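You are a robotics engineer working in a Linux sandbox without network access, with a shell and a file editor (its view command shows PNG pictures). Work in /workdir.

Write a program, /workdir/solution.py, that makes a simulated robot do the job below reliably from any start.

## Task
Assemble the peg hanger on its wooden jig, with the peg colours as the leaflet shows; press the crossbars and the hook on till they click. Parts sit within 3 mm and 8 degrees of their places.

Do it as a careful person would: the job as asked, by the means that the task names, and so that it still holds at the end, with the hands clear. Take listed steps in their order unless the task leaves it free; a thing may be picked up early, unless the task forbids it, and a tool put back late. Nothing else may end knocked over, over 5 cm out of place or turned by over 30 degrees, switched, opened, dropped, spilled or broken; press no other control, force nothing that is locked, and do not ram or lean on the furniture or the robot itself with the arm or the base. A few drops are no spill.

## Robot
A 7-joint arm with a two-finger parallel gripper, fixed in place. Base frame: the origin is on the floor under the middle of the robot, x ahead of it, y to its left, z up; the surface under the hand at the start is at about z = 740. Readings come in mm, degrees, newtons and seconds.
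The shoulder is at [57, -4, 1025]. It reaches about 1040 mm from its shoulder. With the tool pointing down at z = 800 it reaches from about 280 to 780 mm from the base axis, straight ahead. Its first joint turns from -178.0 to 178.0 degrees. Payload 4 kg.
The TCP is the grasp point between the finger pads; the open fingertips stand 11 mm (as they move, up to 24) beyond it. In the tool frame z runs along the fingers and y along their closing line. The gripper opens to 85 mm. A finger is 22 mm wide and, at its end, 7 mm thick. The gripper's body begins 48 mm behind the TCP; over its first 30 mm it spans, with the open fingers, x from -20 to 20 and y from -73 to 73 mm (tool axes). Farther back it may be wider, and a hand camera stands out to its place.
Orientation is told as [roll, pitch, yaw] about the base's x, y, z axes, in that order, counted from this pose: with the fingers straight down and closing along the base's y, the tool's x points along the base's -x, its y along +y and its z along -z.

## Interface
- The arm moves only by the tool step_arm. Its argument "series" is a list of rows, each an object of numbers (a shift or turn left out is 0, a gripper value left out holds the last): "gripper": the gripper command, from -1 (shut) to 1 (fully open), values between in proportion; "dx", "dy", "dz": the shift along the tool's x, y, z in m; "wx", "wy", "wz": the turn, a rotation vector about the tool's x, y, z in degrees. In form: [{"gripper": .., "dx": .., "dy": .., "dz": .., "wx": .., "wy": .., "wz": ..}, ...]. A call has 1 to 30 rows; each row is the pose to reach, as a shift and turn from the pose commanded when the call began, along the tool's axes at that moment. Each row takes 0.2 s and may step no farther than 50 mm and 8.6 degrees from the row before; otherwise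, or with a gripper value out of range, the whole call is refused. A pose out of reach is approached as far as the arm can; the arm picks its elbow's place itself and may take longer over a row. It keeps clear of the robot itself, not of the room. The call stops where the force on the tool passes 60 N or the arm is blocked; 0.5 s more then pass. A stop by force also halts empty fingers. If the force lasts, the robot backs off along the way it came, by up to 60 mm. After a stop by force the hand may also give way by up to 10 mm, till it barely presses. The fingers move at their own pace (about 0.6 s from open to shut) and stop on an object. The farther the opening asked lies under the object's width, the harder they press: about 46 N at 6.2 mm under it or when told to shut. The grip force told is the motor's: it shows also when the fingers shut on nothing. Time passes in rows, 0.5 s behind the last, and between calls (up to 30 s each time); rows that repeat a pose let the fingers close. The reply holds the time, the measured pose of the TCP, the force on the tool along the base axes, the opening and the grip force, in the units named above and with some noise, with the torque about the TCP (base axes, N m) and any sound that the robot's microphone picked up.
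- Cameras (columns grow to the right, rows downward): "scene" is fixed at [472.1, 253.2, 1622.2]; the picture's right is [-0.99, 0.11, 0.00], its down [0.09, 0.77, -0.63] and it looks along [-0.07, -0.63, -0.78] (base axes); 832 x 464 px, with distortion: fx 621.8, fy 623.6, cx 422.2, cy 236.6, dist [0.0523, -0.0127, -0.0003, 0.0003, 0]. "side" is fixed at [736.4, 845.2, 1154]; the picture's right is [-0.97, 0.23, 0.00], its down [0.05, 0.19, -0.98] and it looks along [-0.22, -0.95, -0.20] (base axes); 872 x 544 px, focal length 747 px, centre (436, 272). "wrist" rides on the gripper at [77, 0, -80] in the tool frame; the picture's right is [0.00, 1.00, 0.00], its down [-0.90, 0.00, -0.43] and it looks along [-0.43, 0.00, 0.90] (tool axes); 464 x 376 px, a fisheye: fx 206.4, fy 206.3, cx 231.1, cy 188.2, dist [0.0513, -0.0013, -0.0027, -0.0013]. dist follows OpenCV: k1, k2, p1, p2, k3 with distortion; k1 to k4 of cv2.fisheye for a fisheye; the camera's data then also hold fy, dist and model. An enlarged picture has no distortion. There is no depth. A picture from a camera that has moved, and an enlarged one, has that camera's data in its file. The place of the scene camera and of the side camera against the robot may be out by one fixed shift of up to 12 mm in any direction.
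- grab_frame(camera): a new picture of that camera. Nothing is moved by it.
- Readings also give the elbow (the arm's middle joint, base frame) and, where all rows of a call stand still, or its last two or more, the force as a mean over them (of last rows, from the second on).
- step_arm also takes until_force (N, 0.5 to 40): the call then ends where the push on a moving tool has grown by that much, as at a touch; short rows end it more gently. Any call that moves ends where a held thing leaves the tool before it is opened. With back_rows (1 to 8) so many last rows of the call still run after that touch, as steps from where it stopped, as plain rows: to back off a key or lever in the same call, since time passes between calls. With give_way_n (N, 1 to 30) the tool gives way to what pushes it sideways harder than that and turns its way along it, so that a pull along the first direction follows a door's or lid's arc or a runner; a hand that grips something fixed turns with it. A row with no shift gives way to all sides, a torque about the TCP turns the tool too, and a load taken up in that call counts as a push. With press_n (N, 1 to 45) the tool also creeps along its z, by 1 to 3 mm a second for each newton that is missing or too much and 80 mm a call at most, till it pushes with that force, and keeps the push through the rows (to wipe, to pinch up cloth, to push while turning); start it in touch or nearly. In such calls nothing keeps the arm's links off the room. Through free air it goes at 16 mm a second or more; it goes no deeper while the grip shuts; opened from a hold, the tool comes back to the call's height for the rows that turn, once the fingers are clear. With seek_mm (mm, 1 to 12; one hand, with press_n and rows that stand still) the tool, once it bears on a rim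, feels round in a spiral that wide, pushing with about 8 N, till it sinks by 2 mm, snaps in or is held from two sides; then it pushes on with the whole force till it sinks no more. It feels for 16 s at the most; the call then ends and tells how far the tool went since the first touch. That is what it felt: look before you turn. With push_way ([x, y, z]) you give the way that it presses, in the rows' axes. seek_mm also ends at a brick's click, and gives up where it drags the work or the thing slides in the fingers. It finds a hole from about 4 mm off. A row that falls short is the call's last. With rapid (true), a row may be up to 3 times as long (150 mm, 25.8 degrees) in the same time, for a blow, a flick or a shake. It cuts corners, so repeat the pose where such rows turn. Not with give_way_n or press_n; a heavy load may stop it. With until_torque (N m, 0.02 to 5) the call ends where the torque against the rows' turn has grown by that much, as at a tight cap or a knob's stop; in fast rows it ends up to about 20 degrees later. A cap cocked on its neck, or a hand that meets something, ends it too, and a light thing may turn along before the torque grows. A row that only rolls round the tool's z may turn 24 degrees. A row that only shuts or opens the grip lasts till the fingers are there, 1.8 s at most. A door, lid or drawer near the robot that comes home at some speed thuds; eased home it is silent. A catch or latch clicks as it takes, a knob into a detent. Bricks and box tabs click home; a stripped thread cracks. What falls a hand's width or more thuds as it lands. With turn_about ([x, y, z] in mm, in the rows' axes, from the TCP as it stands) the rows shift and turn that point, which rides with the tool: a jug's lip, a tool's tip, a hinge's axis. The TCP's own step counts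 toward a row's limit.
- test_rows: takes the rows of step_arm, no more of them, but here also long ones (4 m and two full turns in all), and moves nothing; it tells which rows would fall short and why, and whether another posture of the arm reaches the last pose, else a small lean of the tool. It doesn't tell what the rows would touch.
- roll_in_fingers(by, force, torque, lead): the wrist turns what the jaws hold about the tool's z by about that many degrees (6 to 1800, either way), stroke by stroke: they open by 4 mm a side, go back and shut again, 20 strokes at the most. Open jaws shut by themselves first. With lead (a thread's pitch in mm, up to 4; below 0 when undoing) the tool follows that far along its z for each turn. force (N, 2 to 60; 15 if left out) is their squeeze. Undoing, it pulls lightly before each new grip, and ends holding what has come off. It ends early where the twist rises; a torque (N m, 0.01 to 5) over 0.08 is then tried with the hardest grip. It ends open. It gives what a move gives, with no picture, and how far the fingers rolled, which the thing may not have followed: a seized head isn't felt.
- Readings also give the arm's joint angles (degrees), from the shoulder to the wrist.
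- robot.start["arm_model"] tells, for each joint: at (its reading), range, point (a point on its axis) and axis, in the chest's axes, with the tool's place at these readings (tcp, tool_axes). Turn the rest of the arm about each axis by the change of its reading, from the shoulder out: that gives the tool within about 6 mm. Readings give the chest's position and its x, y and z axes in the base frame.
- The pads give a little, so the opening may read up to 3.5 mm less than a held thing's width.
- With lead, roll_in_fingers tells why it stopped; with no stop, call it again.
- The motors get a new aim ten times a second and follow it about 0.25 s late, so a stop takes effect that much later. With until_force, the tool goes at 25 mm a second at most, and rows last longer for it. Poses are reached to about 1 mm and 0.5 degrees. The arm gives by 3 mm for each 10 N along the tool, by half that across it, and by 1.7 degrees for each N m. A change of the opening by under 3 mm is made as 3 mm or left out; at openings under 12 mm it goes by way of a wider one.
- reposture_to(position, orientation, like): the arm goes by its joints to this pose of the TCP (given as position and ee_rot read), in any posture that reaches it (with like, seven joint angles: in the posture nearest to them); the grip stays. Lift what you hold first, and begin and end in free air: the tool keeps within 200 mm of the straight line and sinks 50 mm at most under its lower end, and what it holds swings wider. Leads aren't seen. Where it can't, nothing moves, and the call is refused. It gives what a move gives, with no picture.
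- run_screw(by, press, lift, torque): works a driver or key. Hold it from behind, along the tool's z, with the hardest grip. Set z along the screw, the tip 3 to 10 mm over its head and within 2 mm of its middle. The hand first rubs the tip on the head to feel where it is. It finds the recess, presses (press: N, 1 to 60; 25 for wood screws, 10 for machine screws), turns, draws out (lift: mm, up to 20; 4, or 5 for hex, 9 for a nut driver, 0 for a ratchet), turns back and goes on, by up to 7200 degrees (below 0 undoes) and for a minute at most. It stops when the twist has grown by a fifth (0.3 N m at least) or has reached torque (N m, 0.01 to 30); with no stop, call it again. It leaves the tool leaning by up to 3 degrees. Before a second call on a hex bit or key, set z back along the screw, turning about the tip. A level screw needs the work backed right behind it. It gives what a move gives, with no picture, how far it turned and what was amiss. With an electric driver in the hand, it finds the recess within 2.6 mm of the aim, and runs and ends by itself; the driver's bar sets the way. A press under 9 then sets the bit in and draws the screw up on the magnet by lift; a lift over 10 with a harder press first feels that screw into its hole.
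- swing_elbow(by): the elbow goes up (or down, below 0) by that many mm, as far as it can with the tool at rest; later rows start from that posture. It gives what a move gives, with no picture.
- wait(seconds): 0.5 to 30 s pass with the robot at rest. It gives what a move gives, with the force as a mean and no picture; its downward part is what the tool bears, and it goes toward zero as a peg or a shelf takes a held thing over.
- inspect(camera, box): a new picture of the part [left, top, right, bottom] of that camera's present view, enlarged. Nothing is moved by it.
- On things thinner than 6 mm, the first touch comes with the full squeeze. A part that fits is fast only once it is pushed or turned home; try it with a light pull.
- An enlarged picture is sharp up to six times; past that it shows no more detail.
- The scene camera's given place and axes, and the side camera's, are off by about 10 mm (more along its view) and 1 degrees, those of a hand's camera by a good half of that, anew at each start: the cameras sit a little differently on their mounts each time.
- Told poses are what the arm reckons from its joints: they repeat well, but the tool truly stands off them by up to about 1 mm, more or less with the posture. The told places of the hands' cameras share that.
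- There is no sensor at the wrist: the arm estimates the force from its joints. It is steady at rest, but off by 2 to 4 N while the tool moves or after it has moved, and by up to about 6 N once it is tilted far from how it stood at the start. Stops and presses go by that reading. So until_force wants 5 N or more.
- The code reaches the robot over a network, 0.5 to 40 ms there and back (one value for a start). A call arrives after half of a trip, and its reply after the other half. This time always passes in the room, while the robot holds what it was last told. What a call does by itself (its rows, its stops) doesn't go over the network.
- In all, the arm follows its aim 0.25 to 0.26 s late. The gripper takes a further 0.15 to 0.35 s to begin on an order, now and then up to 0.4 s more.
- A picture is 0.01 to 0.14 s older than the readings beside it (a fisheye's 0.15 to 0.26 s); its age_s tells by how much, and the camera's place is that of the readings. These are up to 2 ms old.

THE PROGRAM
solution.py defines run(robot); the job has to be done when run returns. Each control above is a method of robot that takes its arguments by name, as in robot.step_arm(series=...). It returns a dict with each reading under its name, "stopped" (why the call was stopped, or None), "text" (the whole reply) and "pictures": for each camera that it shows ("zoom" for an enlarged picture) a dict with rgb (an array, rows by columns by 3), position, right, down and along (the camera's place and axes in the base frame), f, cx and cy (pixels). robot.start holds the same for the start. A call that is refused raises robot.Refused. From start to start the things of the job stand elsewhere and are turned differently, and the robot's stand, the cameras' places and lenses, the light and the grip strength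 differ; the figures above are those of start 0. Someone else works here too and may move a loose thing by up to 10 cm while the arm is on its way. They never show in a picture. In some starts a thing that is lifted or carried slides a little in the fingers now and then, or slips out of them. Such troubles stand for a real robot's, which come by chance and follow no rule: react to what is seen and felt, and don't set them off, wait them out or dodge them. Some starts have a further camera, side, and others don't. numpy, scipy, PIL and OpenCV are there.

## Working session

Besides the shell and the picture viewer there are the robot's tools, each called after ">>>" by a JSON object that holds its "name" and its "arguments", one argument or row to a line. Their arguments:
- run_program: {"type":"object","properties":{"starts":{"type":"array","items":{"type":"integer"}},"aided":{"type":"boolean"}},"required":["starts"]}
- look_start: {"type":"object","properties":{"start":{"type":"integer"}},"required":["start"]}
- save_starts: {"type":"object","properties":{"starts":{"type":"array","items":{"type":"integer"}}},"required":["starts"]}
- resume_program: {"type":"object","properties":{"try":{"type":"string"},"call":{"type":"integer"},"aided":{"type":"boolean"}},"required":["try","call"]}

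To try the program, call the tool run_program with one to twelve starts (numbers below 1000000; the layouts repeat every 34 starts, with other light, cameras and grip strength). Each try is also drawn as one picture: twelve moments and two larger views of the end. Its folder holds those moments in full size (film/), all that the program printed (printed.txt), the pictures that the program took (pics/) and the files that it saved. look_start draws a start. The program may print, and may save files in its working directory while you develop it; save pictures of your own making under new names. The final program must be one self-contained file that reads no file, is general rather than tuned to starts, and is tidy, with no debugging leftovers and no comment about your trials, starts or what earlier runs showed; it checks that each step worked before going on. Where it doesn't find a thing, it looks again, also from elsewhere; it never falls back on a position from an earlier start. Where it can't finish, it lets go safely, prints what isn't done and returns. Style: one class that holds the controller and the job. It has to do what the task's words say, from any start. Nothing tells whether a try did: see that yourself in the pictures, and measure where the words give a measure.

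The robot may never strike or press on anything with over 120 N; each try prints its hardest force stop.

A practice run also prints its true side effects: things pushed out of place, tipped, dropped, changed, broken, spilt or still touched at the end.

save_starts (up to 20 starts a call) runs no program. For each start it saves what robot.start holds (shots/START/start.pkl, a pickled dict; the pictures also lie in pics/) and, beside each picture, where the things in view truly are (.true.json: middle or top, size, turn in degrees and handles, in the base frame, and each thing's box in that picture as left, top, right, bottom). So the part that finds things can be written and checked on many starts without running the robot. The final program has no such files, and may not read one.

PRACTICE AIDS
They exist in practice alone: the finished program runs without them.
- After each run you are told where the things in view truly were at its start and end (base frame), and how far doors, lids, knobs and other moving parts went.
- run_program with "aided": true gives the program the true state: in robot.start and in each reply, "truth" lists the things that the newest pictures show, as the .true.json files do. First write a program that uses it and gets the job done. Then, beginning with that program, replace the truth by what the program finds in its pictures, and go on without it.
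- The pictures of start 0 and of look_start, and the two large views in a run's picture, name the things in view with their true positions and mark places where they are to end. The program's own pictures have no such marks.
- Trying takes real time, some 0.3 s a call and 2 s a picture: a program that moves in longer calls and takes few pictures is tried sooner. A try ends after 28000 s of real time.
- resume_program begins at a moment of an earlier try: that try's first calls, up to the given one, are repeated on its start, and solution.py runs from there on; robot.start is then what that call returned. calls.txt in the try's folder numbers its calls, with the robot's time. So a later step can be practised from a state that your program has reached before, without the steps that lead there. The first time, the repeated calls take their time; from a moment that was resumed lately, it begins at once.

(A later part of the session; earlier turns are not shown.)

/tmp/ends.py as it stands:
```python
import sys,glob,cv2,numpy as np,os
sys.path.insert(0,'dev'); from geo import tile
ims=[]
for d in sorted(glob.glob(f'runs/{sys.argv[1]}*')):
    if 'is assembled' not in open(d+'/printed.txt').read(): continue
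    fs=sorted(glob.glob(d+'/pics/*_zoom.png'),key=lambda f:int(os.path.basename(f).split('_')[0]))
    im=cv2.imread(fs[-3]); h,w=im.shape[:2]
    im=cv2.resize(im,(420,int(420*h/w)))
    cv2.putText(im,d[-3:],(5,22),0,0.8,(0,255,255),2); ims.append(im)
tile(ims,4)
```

>>> {"name": "run_program", "arguments": {
  "starts": [521,522,523,524,525,526,527,528,529,530,531]
}}

```text
start 521: the program ran to its end; ended at 679 s after 383 calls; force stops 0; side effects: none; picture: runs/087_start521/film.png
truly, at the start (base frame, mm): hanger spine middle [731.0, -213.0, 754.0], turned -44.0 degrees; red peg middle [272.0, -555.0, 779.0], turned -135.0 degrees; red peg middle [272.0, -499.0, 779.0], turned -135.0 degrees; red peg middle [244.0, -640.0, 779.0], turned -135.0 degrees; red peg middle [244.0, -583.0, 779.0], turned -135.0 degrees; yellow peg middle [187.0, -583.0, 779.0], turned -135.0 degrees; yellow peg middle [329.0, -555.0, 779.0], turned -135.0 degrees; yellow peg middle [244.0, -527.0, 779.0], turned -135.0 degrees; yellow peg middle [272.0, -612.0, 779.0], turned -135.0 degrees; blue peg middle [301.0, -583.0, 779.0], turned -135.0 degrees; blue peg middle [216.0, -555.0, 779.0], turned -135.0 degrees; blue peg middle [301.0, -527.0, 779.0], turned -135.0 degrees; blue peg middle [216.0, -612.0, 779.0], turned -135.0 degrees; white crossbar middle [425.0, -337.0, 744.0], turned 139.0 degrees; white crossbar middle [536.0, -274.0, 744.0], turned -128.0 degrees; white crossbar middle [617.0, -236.0, 744.0], turned 69.0 degrees
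truly, at the end (base frame, mm): hanger spine middle [467.0, -432.0, 824.0], turned -135.0 degrees; red peg middle [543.0, -402.0, 805.0], turned -135.0 degrees; red peg middle [568.0, -427.0, 805.0], turned -135.0 degrees; red peg middle [472.0, -331.0, 805.0], turned -135.0 degrees; red peg middle [497.0, -356.0, 805.0], turned -135.0 degrees; yellow peg middle [419.0, -384.0, 805.0], turned -135.0 degrees; yellow peg middle [515.0, -480.0, 805.0], turned -135.0 degrees; yellow peg middle [490.0, -456.0, 805.0], turned -135.0 degrees; yellow peg middle [443.0, -409.0, 805.0], turned -134.0 degrees; blue peg middle [437.0, -508.0, 805.0], turned -135.0 degrees; blue peg middle [390.0, -462.0, 805.0], turned -135.0 degrees; blue peg middle [462.0, -533.0, 805.0], turned -135.0 degrees; blue peg middle [365.0, -437.0, 805.0], turned -135.0 degrees; white crossbar middle [520.0, -379.0, 824.0], turned -135.0 degrees; white crossbar middle [467.0, -432.0, 824.0], turned -135.0 degrees; white crossbar middle [414.0, -485.0, 824.0], turned 45.0 degrees
The hanger is assembled.

start 522: the program ran to its end; ended at 810 s after 430 calls; force stops 0; side effects: none; picture: runs/087_start522/film.png
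truly, at the start (base frame, mm): hanger spine middle [735.0, -242.0, 754.0], turned -64.0 degrees; red peg middle [272.0, -626.0, 779.0], turned -135.0 degrees; red peg middle [272.0, -569.0, 779.0], turned -135.0 degrees; red peg middle [244.0, -711.0, 779.0], turned -135.0 degrees; red peg middle [244.0, -654.0, 779.0], turned -135.0 degrees; yellow peg middle [188.0, -654.0, 779.0], turned -135.0 degrees; yellow peg middle [329.0, -626.0, 779.0], turned -135.0 degrees; yellow peg middle [244.0, -597.0, 779.0], turned -135.0 degrees; yellow peg middle [273.0, -682.0, 779.0], turned -135.0 degrees; blue peg middle [301.0, -654.0, 779.0], turned -135.0 degrees; blue peg middle [216.0, -626.0, 779.0], turned -135.0 degrees; blue peg middle [301.0, -597.0, 779.0], turned -135.0 degrees; blue peg middle [216.0, -682.0, 779.0], turned -135.0 degrees; white crossbar middle [591.0, -378.0, 744.0], turned -135.0 degrees; white crossbar middle [626.0, -343.0, 744.0], turned -135.0 degrees; white crossbar middle [661.0, -307.0, 744.0], turned -135.0 degrees
truly, at the end (base frame, mm): hanger spine middle [467.0, -503.0, 824.0], turned -135.0 degrees; red peg middle [543.0, -473.0, 805.0], turned -135.0 degrees; red peg middle [568.0, -498.0, 805.0], turned -135.0 degrees; red peg middle [472.0, -402.0, 805.0], turned -135.0 degrees; red peg middle [497.0, -426.0, 805.0], turned -134.0 degrees; yellow peg middle [443.0, -479.0, 805.0], turned -135.0 degrees; yellow peg middle [515.0, -550.0, 805.0], turned -135.0 degrees; yellow peg middle [490.0, -526.0, 805.0], turned -136.0 degrees; yellow peg middle [419.0, -454.0, 805.0], turned -133.0 degrees; blue peg middle [390.0, -533.0, 805.0], turned -135.0 degrees; blue peg middle [437.0, -579.0, 805.0], turned 45.0 degrees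; blue peg middle [462.0, -604.0, 805.0], turned -135.0 degrees; blue peg middle [366.0, -508.0, 805.0], turned -135.0 degrees; white crossbar middle [414.0, -556.0, 824.0], turned -135.0 degrees; white crossbar middle [520.0, -449.0, 824.0], turned -135.0 degrees; white crossbar middle [467.0, -503.0, 824.0], turned -135.0 degrees
the fingers have missed the hook
The hanger is assembled.

start 523: the program ran to its end; ended at 2163 s after 1057 calls; force stops 0; side effects: none; picture: runs/087_start523/film.png
truly, at the start (base frame, mm): hanger spine middle [672.0, -111.0, 754.0], turned 152.0 degrees; red peg middle [237.0, -520.0, 779.0], turned -135.0 degrees; red peg middle [237.0, -463.0, 779.0], turned -135.0 degrees; red peg middle [209.0, -604.0, 779.0], turned -135.0 degrees; red peg middle [209.0, -548.0, 779.0], turned -135.0 degrees; yellow peg middle [152.0, -548.0, 779.0], turned -135.0 degrees; yellow peg middle [294.0, -520.0, 779.0], turned -135.0 degrees; yellow peg middle [209.0, -491.0, 779.0], turned -135.0 degrees; yellow peg middle [237.0, -576.0, 779.0], turned -135.0 degrees; blue peg middle [265.0, -548.0, 779.0], turned -135.0 degrees; blue peg middle [181.0, -520.0, 779.0], turned -135.0 degrees; blue peg middle [265.0, -491.0, 779.0], turned -135.0 degrees; blue peg middle [181.0, -576.0, 779.0], turned -135.0 degrees; white crossbar middle [506.0, -267.0, 744.0], turned -129.0 degrees; white crossbar middle [565.0, -234.0, 744.0], turned -130.0 degrees; white crossbar middle [588.0, -183.0, 744.0], turned -134.0 degrees
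truly, at the end (base frame, mm): hanger spine middle [432.0, -396.0, 824.0], turned 45.0 degrees; red peg middle [508.0, -367.0, 805.0], turned -134.0 degrees; red peg middle [533.0, -391.0, 805.0], turned -134.0 degrees; red peg middle [436.0, -296.0, 805.0], turned -135.0 degrees; red peg middle [461.0, -320.0, 805.0], turned -132.0 degrees; yellow peg middle [408.0, -373.0, 805.0], turned -133.0 degrees; yellow peg middle [383.0, -348.0, 805.0], turned -135.0 degrees; yellow peg middle [480.0, -445.0, 805.0], turned -135.0 degrees; yellow peg middle [455.0, -420.0, 805.0], turned -135.0 degrees; blue peg middle [427.0, -498.0, 805.0], turned -135.0 degrees; blue peg middle [402.0, -473.0, 805.0], turned -135.0 degrees; blue peg middle [330.0, -402.0, 805.0], turned -135.0 degrees; blue peg middle [355.0, -426.0, 805.0], turned -135.0 degrees; white crossbar middle [485.0, -343.0, 824.0], turned -135.0 degrees; white crossbar middle [432.0, -396.0, 824.0], turned -135.0 degrees; white crossbar middle [379.0, -449.0, 824.0], turned 45.0 degrees
the arm was stopped on its way (stopped in row 6: the held thing left the tool; the commanded pose is now the measured one)
the arm was stopped on its way (stopped in row 9: the held thing left the tool; the commanded pose is now the measured one)
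the yellow peg is out of sight
there is no way to take the spine
there is no way to take the yellow peg
there is no way to take the spine
the arm was stopped on its way (stopped in row 9: the held thing left the tool; the commanded pose is now the measured one)
the arm was stopped on its way (stopped in row 20: the held thing left the tool; the commanded pose is now the measured one)
the arm was stopped on its way (stopped in row 7: the held thing left the tool; the commanded pose is now the measured one)
The hanger is assembled.

start 524: the program ran to its end; ended at 740 s after 391 calls; force stops 0; side effects: none; picture: runs/087_start524/film.png
truly, at the start (base frame, mm): hanger spine middle [646.0, -101.0, 754.0], turned 137.0 degrees; red peg middle [237.0, -449.0, 779.0], turned -135.0 degrees; red peg middle [237.0, -392.0, 779.0], turned -135.0 degrees; red peg middle [209.0, -534.0, 779.0], turned -135.0 degrees; red peg middle [209.0, -477.0, 779.0], turned -135.0 degrees; yellow peg middle [152.0, -477.0, 779.0], turned -135.0 degrees; yellow peg middle [294.0, -449.0, 779.0], turned -135.0 degrees; yellow peg middle [209.0, -421.0, 779.0], turned -135.0 degrees; yellow peg middle [237.0, -505.0, 779.0], turned -135.0 degrees; blue peg middle [265.0, -477.0, 779.0], turned -135.0 degrees; blue peg middle [180.0, -449.0, 779.0], turned -135.0 degrees; blue peg middle [265.0, -421.0, 779.0], turned -135.0 degrees; blue peg middle [181.0, -506.0, 779.0], turned -135.0 degrees; white crossbar middle [318.0, -291.0, 744.0], turned -22.0 degrees; white crossbar middle [549.0, -139.0, 744.0], turned -128.0 degrees; white crossbar middle [626.0, -131.0, 744.0], turned -135.0 degrees
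truly, at the end (base frame, mm): hanger spine middle [431.0, -326.0, 824.0], turned 45.0 degrees; red peg middle [533.0, -321.0, 805.0], turned -135.0 degrees; red peg middle [437.0, -225.0, 805.0], turned -134.0 degrees; red peg middle [461.0, -250.0, 805.0], turned -135.0 degrees; red peg middle [508.0, -296.0, 805.0], turned -135.0 degrees; yellow peg middle [408.0, -302.0, 805.0], turned -135.0 degrees; yellow peg middle [479.0, -374.0, 805.0], turned -135.0 degrees; yellow peg middle [384.0, -277.0, 805.0], turned -136.0 degrees; yellow peg middle [455.0, -349.0, 805.0], turned -135.0 degrees; blue peg middle [402.0, -402.0, 805.0], turned -135.0 degrees; blue peg middle [355.0, -356.0, 805.0], turned -136.0 degrees; blue peg middle [427.0, -427.0, 805.0], turned -135.0 degrees; blue peg middle [330.0, -330.0, 805.0], turned -135.0 degrees; white crossbar middle [484.0, -273.0, 824.0], turned 45.0 degrees; white crossbar middle [431.0, -326.0, 824.0], turned -135.0 degrees; white crossbar middle [378.0, -379.0, 824.0], turned -135.0 degrees
The hanger is assembled.

start 525: the program ran to its end; ended at 699 s after 383 calls; force stops 0; side effects: none; picture: runs/087_start525/film.png
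truly, at the start (base frame, mm): hanger spine middle [789.0, -200.0, 754.0], turned 132.0 degrees; red peg middle [308.0, -520.0, 779.0], turned -135.0 degrees; red peg middle [308.0, -463.0, 779.0], turned -135.0 degrees; red peg middle [280.0, -604.0, 779.0], turned -135.0 degrees; red peg middle [280.0, -548.0, 779.0], turned -135.0 degrees; yellow peg middle [223.0, -548.0, 779.0], turned -135.0 degrees; yellow peg middle [364.0, -520.0, 779.0], turned -135.0 degrees; yellow peg middle [280.0, -491.0, 779.0], turned -135.0 degrees; yellow peg middle [308.0, -576.0, 779.0], turned -135.0 degrees; blue peg middle [336.0, -548.0, 779.0], turned -135.0 degrees; blue peg middle [251.0, -520.0, 779.0], turned -135.0 degrees; blue peg middle [336.0, -491.0, 779.0], turned -135.0 degrees; blue peg middle [251.0, -576.0, 779.0], turned -135.0 degrees; white crossbar middle [440.0, -287.0, 744.0], turned 160.0 degrees; white crossbar middle [582.0, -230.0, 744.0], turned -138.0 degrees; white crossbar middle [659.0, -215.0, 744.0], turned -124.0 degrees
truly, at the end (base frame, mm): hanger spine middle [503.0, -396.0, 824.0], turned 45.0 degrees; red peg middle [579.0, -366.0, 805.0], turned -135.0 degrees; red peg middle [604.0, -391.0, 805.0], turned -135.0 degrees; red peg middle [532.0, -320.0, 805.0], turned -135.0 degrees; red peg middle [507.0, -295.0, 805.0], turned -135.0 degrees; yellow peg middle [526.0, -419.0, 805.0], turned -135.0 degrees; yellow peg middle [551.0, -444.0, 805.0], turned -135.0 degrees; yellow peg middle [479.0, -373.0, 805.0], turned -135.0 degrees; yellow peg middle [455.0, -348.0, 805.0], turned -136.0 degrees; blue peg middle [401.0, -402.0, 805.0], turned -135.0 degrees; blue peg middle [426.0, -425.0, 805.0], turned -135.0 degrees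; blue peg middle [498.0, -497.0, 805.0], turned -135.0 degrees; blue peg middle [473.0, -473.0, 805.0], turned -135.0 degrees; white crossbar middle [556.0, -343.0, 824.0], turned -135.0 degrees; white crossbar middle [503.0, -396.0, 824.0], turned -135.0 degrees; white crossbar middle [450.0, -449.0, 824.0], turned -135.0 degrees
The hanger is assembled.

start 526: the program ran to its end; ended at 1483 s after 743 calls; force stops 0; side effects: none; picture: runs/087_start526/film.png
truly, at the start (base frame, mm): hanger spine middle [736.0, -247.0, 754.0], turned -41.0 degrees; red peg middle [308.0, -590.0, 779.0], turned -135.0 degrees; red peg middle [308.0, -534.0, 779.0], turned -135.0 degrees; red peg middle [279.0, -675.0, 779.0], turned -135.0 degrees; red peg middle [279.0, -619.0, 779.0], turned -135.0 degrees; yellow peg middle [223.0, -619.0, 779.0], turned -135.0 degrees; yellow peg middle [364.0, -590.0, 779.0], turned -135.0 degrees; yellow peg middle [279.0, -562.0, 779.0], turned -135.0 degrees; yellow peg middle [308.0, -647.0, 779.0], turned -135.0 degrees; blue peg middle [336.0, -619.0, 779.0], turned -135.0 degrees; blue peg middle [251.0, -590.0, 779.0], turned -135.0 degrees; blue peg middle [336.0, -562.0, 779.0], turned -135.0 degrees; blue peg middle [251.0, -647.0, 779.0], turned -135.0 degrees; white crossbar middle [598.0, -347.0, 744.0], turned -117.0 degrees; white crossbar middle [646.0, -297.0, 744.0], turned -138.0 degrees; white crossbar middle [682.0, -268.0, 744.0], turned -136.0 degrees
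truly, at the end (base frame, mm): hanger spine middle [502.0, -467.0, 824.0], turned -135.0 degrees; red peg middle [578.0, -437.0, 805.0], turned -135.0 degrees; red peg middle [603.0, -462.0, 805.0], turned -135.0 degrees; red peg middle [507.0, -366.0, 805.0], turned -135.0 degrees; red peg middle [532.0, -391.0, 805.0], turned -135.0 degrees; yellow peg middle [479.0, -444.0, 805.0], turned -135.0 degrees; yellow peg middle [550.0, -515.0, 805.0], turned -135.0 degrees; yellow peg middle [525.0, -490.0, 805.0], turned -135.0 degrees; yellow peg middle [454.0, -419.0, 805.0], turned -135.0 degrees; blue peg middle [472.0, -543.0, 805.0], turned 45.0 degrees; blue peg middle [426.0, -497.0, 805.0], turned -135.0 degrees; blue peg middle [497.0, -568.0, 805.0], turned -135.0 degrees; blue peg middle [401.0, -472.0, 805.0], turned -135.0 degrees; white crossbar middle [555.0, -414.0, 824.0], turned -135.0 degrees; white crossbar middle [449.0, -520.0, 824.0], turned -135.0 degrees; white crossbar middle [502.0, -467.0, 824.0], turned -135.0 degrees
the arm was stopped on its way (stopped in row 14: the held thing left the tool; the commanded pose is now the measured one)
there is no way to take the hook
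the arm was stopped on its way (stopped in row 6: the held thing left the tool; the commanded pose is now the measured one)
The hanger is assembled.

start 527: the program ran to its end; ended at 768 s after 435 calls; force stops 0; side effects: none; picture: runs/087_start527/film.png
truly, at the start (base frame, mm): hanger spine middle [613.0, -253.0, 754.0], turned -44.0 degrees; red peg middle [202.0, -555.0, 779.0], turned -135.0 degrees; red peg middle [202.0, -498.0, 779.0], turned -135.0 degrees; red peg middle [173.0, -640.0, 779.0], turned -135.0 degrees; red peg middle [173.0, -583.0, 779.0], turned -135.0 degrees; yellow peg middle [117.0, -583.0, 779.0], turned -135.0 degrees; yellow peg middle [258.0, -555.0, 779.0], turned -135.0 degrees; yellow peg middle [173.0, -527.0, 779.0], turned -135.0 degrees; yellow peg middle [202.0, -612.0, 779.0], turned -135.0 degrees; blue peg middle [230.0, -583.0, 779.0], turned -135.0 degrees; blue peg middle [145.0, -555.0, 779.0], turned -135.0 degrees; blue peg middle [230.0, -527.0, 779.0], turned -135.0 degrees; blue peg middle [145.0, -612.0, 779.0], turned -135.0 degrees; white crossbar middle [510.0, -318.0, 744.0], turned -139.0 degrees; white crossbar middle [559.0, -271.0, 744.0], turned -131.0 degrees; white crossbar middle [359.0, -275.0, 744.0], turned -40.0 degrees
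truly, at the end (base frame, mm): hanger spine middle [396.0, -432.0, 824.0], turned -135.0 degrees; red peg middle [473.0, -402.0, 805.0], turned -135.0 degrees; red peg middle [497.0, -427.0, 805.0], turned -135.0 degrees; red peg middle [401.0, -331.0, 805.0], turned -135.0 degrees; red peg middle [426.0, -356.0, 805.0], turned -137.0 degrees; yellow peg middle [348.0, -384.0, 805.0], turned -135.0 degrees; yellow peg middle [444.0, -480.0, 805.0], turned -135.0 degrees; yellow peg middle [420.0, -455.0, 805.0], turned -135.0 degrees; yellow peg middle [373.0, -408.0, 805.0], turned -132.0 degrees; blue peg middle [366.0, -508.0, 805.0], turned -134.0 degrees; blue peg middle [320.0, -462.0, 805.0], turned -134.0 degrees; blue peg middle [392.0, -533.0, 805.0], turned -135.0 degrees; blue peg middle [295.0, -437.0, 805.0], turned -137.0 degrees; white crossbar middle [396.0, -432.0, 824.0], turned -135.0 degrees; white crossbar middle [449.0, -379.0, 824.0], turned -135.0 degrees; white crossbar middle [343.0, -485.0, 824.0], turned 45.0 degrees
the arm was stopped on its way (stopped in row 6: the held thing left the tool; the commanded pose is now the measured one)
The hanger is assembled.

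start 528: the program ran to its end; ended at 741 s after 416 calls; force stops 0; side effects: none; picture: runs/087_start528/film.png
truly, at the start (base frame, mm): hanger spine middle [537.0, -169.0, 754.0], turned -47.0 degrees; red peg middle [131.0, -555.0, 779.0], turned -135.0 degrees; red peg middle [131.0, -498.0, 779.0], turned -135.0 degrees; red peg middle [103.0, -640.0, 779.0], turned -135.0 degrees; red peg middle [103.0, -583.0, 779.0], turned -135.0 degrees; yellow peg middle [46.0, -583.0, 779.0], turned -135.0 degrees; yellow peg middle [188.0, -555.0, 779.0], turned -135.0 degrees; yellow peg middle [103.0, -527.0, 779.0], turned -135.0 degrees; yellow peg middle [131.0, -612.0, 779.0], turned -135.0 degrees; blue peg middle [159.0, -583.0, 779.0], turned -135.0 degrees; blue peg middle [74.0, -555.0, 779.0], turned -135.0 degrees; blue peg middle [159.0, -527.0, 779.0], turned -135.0 degrees; blue peg middle [74.0, -612.0, 779.0], turned -135.0 degrees; white crossbar middle [249.0, -342.0, 744.0], turned -42.0 degrees; white crossbar middle [439.0, -276.0, 744.0], turned -142.0 degrees; white crossbar middle [565.0, -277.0, 744.0], turned 53.0 degrees
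truly, at the end (base frame, mm): hanger spine middle [326.0, -432.0, 824.0], turned -135.0 degrees; red peg middle [402.0, -402.0, 805.0], turned -135.0 degrees; red peg middle [426.0, -427.0, 805.0], turned -135.0 degrees; red peg middle [331.0, -330.0, 805.0], turned -135.0 degrees; red peg middle [356.0, -355.0, 805.0], turned -135.0 degrees; yellow peg middle [278.0, -384.0, 805.0], turned -135.0 degrees; yellow peg middle [374.0, -480.0, 805.0], turned -135.0 degrees; yellow peg middle [349.0, -455.0, 805.0], turned -135.0 degrees; yellow peg middle [302.0, -408.0, 805.0], turned -135.0 degrees; blue peg middle [296.0, -508.0, 805.0], turned -135.0 degrees; blue peg middle [249.0, -461.0, 805.0], turned -135.0 degrees; blue peg middle [321.0, -533.0, 805.0], turned -135.0 degrees; blue peg middle [225.0, -437.0, 805.0], turned -135.0 degrees; white crossbar middle [273.0, -485.0, 824.0], turned 45.0 degrees; white crossbar middle [326.0, -432.0, 824.0], turned -135.0 degrees; white crossbar middle [379.0, -379.0, 824.0], turned 45.0 degrees
the fingers met something near the spine
The hanger is assembled.

start 529: the program ran to its end; ended at 840 s after 447 calls; force stops 0; side effects: none; picture: runs/087_start529/film.png
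truly, at the start (base frame, mm): hanger spine middle [744.0, -119.0, 754.0], turned 171.0 degrees; red peg middle [308.0, -520.0, 779.0], turned -135.0 degrees; red peg middle [308.0, -463.0, 779.0], turned -135.0 degrees; red peg middle [280.0, -604.0, 779.0], turned -135.0 degrees; red peg middle [280.0, -548.0, 779.0], turned -135.0 degrees; yellow peg middle [223.0, -548.0, 779.0], turned -135.0 degrees; yellow peg middle [364.0, -520.0, 779.0], turned -135.0 degrees; yellow peg middle [280.0, -491.0, 779.0], turned -135.0 degrees; yellow peg middle [308.0, -576.0, 779.0], turned -135.0 degrees; blue peg middle [336.0, -548.0, 779.0], turned -135.0 degrees; blue peg middle [251.0, -520.0, 779.0], turned -135.0 degrees; blue peg middle [336.0, -491.0, 779.0], turned -135.0 degrees; blue peg middle [251.0, -576.0, 779.0], turned -135.0 degrees; white crossbar middle [633.0, -283.0, 744.0], turned -134.0 degrees; white crossbar middle [661.0, -237.0, 744.0], turned -135.0 degrees; white crossbar middle [545.0, -174.0, 744.0], turned -57.0 degrees
truly, at the end (base frame, mm): hanger spine middle [502.0, -396.0, 824.0], turned 45.0 degrees; red peg middle [579.0, -367.0, 805.0], turned -135.0 degrees; red peg middle [603.0, -392.0, 805.0], turned -135.0 degrees; red peg middle [508.0, -295.0, 805.0], turned -134.0 degrees; red peg middle [532.0, -320.0, 805.0], turned -135.0 degrees; yellow peg middle [454.0, -349.0, 805.0], turned -134.0 degrees; yellow peg middle [551.0, -444.0, 805.0], turned -135.0 degrees; yellow peg middle [526.0, -419.0, 805.0], turned -135.0 degrees; yellow peg middle [479.0, -373.0, 805.0], turned -135.0 degrees; blue peg middle [473.0, -472.0, 805.0], turned -134.0 degrees; blue peg middle [426.0, -426.0, 805.0], turned -134.0 degrees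; blue peg middle [498.0, -497.0, 805.0], turned -134.0 degrees; blue peg middle [401.0, -402.0, 805.0], turned -134.0 degrees; white crossbar middle [449.0, -449.0, 824.0], turned -134.0 degrees; white crossbar middle [502.0, -396.0, 824.0], turned -135.0 degrees; white crossbar middle [555.0, -343.0, 824.0], turned -135.0 degrees
the fingers met something near the crossbar
The hanger is assembled.

start 530: the program ran to its end; ended at 697 s after 387 calls; force stops 0; side effects: none; picture: runs/087_start530/film.png
truly, at the start (base frame, mm): hanger spine middle [747.0, -154.0, 754.0], turned -45.0 degrees; red peg middle [308.0, -520.0, 779.0], turned -135.0 degrees; red peg middle [308.0, -463.0, 779.0], turned -135.0 degrees; red peg middle [279.0, -605.0, 779.0], turned -135.0 degrees; red peg middle [279.0, -548.0, 779.0], turned -135.0 degrees; yellow peg middle [223.0, -548.0, 779.0], turned -135.0 degrees; yellow peg middle [364.0, -520.0, 779.0], turned -135.0 degrees; yellow peg middle [279.0, -491.0, 779.0], turned -135.0 degrees; yellow peg middle [308.0, -576.0, 779.0], turned -135.0 degrees; blue peg middle [336.0, -548.0, 779.0], turned -135.0 degrees; blue peg middle [251.0, -520.0, 779.0], turned -135.0 degrees; blue peg middle [336.0, -491.0, 779.0], turned -135.0 degrees; blue peg middle [251.0, -576.0, 779.0], turned -135.0 degrees; white crossbar middle [520.0, -262.0, 744.0], turned 131.0 degrees; white crossbar middle [659.0, -234.0, 744.0], turned -137.0 degrees; white crossbar middle [681.0, -170.0, 744.0], turned -138.0 degrees
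truly, at the end (base frame, mm): hanger spine middle [503.0, -396.0, 824.0], turned -135.0 degrees; red peg middle [579.0, -366.0, 805.0], turned -135.0 degrees; red peg middle [604.0, -391.0, 805.0], turned -133.0 degrees; red peg middle [508.0, -295.0, 805.0], turned -135.0 degrees; red peg middle [532.0, -320.0, 805.0], turned -136.0 degrees; yellow peg middle [455.0, -348.0, 805.0], turned -135.0 degrees; yellow peg middle [551.0, -444.0, 805.0], turned -135.0 degrees; yellow peg middle [526.0, -419.0, 805.0], turned -135.0 degrees; yellow peg middle [479.0, -373.0, 805.0], turned -135.0 degrees; blue peg middle [473.0, -472.0, 805.0], turned -134.0 degrees; blue peg middle [426.0, -426.0, 805.0], turned -135.0 degrees; blue peg middle [497.0, -497.0, 805.0], turned -135.0 degrees; blue peg middle [402.0, -401.0, 805.0], turned -135.0 degrees; white crossbar middle [556.0, -343.0, 824.0], turned -135.0 degrees; white crossbar middle [503.0, -396.0, 824.0], turned -135.0 degrees; white crossbar middle [450.0, -449.0, 824.0], turned -135.0 degrees
The hanger is assembled.

start 531: the program ran to its end; ended at 727 s after 405 calls; force stops 0; side effects: none; picture: runs/087_start531/film.png
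truly, at the start (base frame, mm): hanger spine middle [824.0, -255.0, 754.0], turned -54.0 degrees; red peg middle [343.0, -555.0, 779.0], turned -135.0 degrees; red peg middle [343.0, -498.0, 779.0], turned -135.0 degrees; red peg middle [315.0, -640.0, 779.0], turned -135.0 degrees; red peg middle [315.0, -583.0, 779.0], turned -135.0 degrees; yellow peg middle [258.0, -583.0, 779.0], turned -135.0 degrees; yellow peg middle [400.0, -555.0, 779.0], turned -135.0 degrees; yellow peg middle [315.0, -527.0, 779.0], turned -135.0 degrees; yellow peg middle [343.0, -612.0, 779.0], turned -135.0 degrees; blue peg middle [371.0, -583.0, 779.0], turned -135.0 degrees; blue peg middle [287.0, -555.0, 779.0], turned -135.0 degrees; blue peg middle [371.0, -527.0, 779.0], turned -135.0 degrees; blue peg middle [287.0, -612.0, 779.0], turned -135.0 degrees; white crossbar middle [590.0, -290.0, 744.0], turned -128.0 degrees; white crossbar middle [657.0, -273.0, 744.0], turned -126.0 degrees; white crossbar middle [712.0, -231.0, 744.0], turned -137.0 degrees
truly, at the end (base frame, mm): hanger spine middle [538.0, -431.0, 824.0], turned -135.0 degrees; red peg middle [614.0, -402.0, 805.0], turned 44.0 degrees; red peg middle [639.0, -426.0, 805.0], turned -135.0 degrees; red peg middle [543.0, -330.0, 805.0], turned -135.0 degrees; red peg middle [568.0, -356.0, 805.0], turned -135.0 degrees; yellow peg middle [490.0, -384.0, 805.0], turned -135.0 degrees; yellow peg middle [586.0, -480.0, 805.0], turned -135.0 degrees; yellow peg middle [561.0, -455.0, 805.0], turned -135.0 degrees; yellow peg middle [515.0, -408.0, 805.0], turned -135.0 degrees; blue peg middle [508.0, -508.0, 805.0], turned -135.0 degrees; blue peg middle [462.0, -461.0, 805.0], turned -135.0 degrees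; blue peg middle [533.0, -533.0, 805.0], turned -135.0 degrees; blue peg middle [437.0, -437.0, 805.0], turned -135.0 degrees; white crossbar middle [591.0, -378.0, 824.0], turned -135.0 degrees; white crossbar middle [485.0, -484.0, 824.0], turned -135.0 degrees; white crossbar middle [538.0, -431.0, 824.0], turned -135.0 degrees
The hanger is assembled.
```

```bash
cd /workdir && cmp solution.py /tmp/final_086.py && echo same && python /tmp/ends.py 087 && for s in 523 526; do echo == $s; cat runs/087_start$s/printed.txt | cut -c1-200; done
```

```text
same
== 523
the arm was stopped on its way (stopped in row 6: the held thing left the tool; the commanded pose is now the measured one)
the arm was stopped on its way (stopped in row 9: the held thing left the tool; the commanded pose is now the measured one)
the yellow peg is out of sight
there is no way to take the spine
there is no way to take the yellow peg
there is no way to take the spine
the arm was stopped on its way (stopped in row 9: the held thing left the tool; the commanded pose is now the measured one)
the arm was stopped on its way (stopped in row 20: the held thing left the tool; the commanded pose is now the measured one)
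the arm was stopped on its way (stopped in row 7: the held thing left the tool; the commanded pose is now the measured one)
The hanger is assembled.
== 526
the arm was stopped on its way (stopped in row 14: the held thing left the tool; the commanded pose is now the measured one)
there is no way to take the hook
the arm was stopped on its way (stopped in row 6: the held thing left the tool; the commanded pose is now the measured one)
The hanger is assembled.
```

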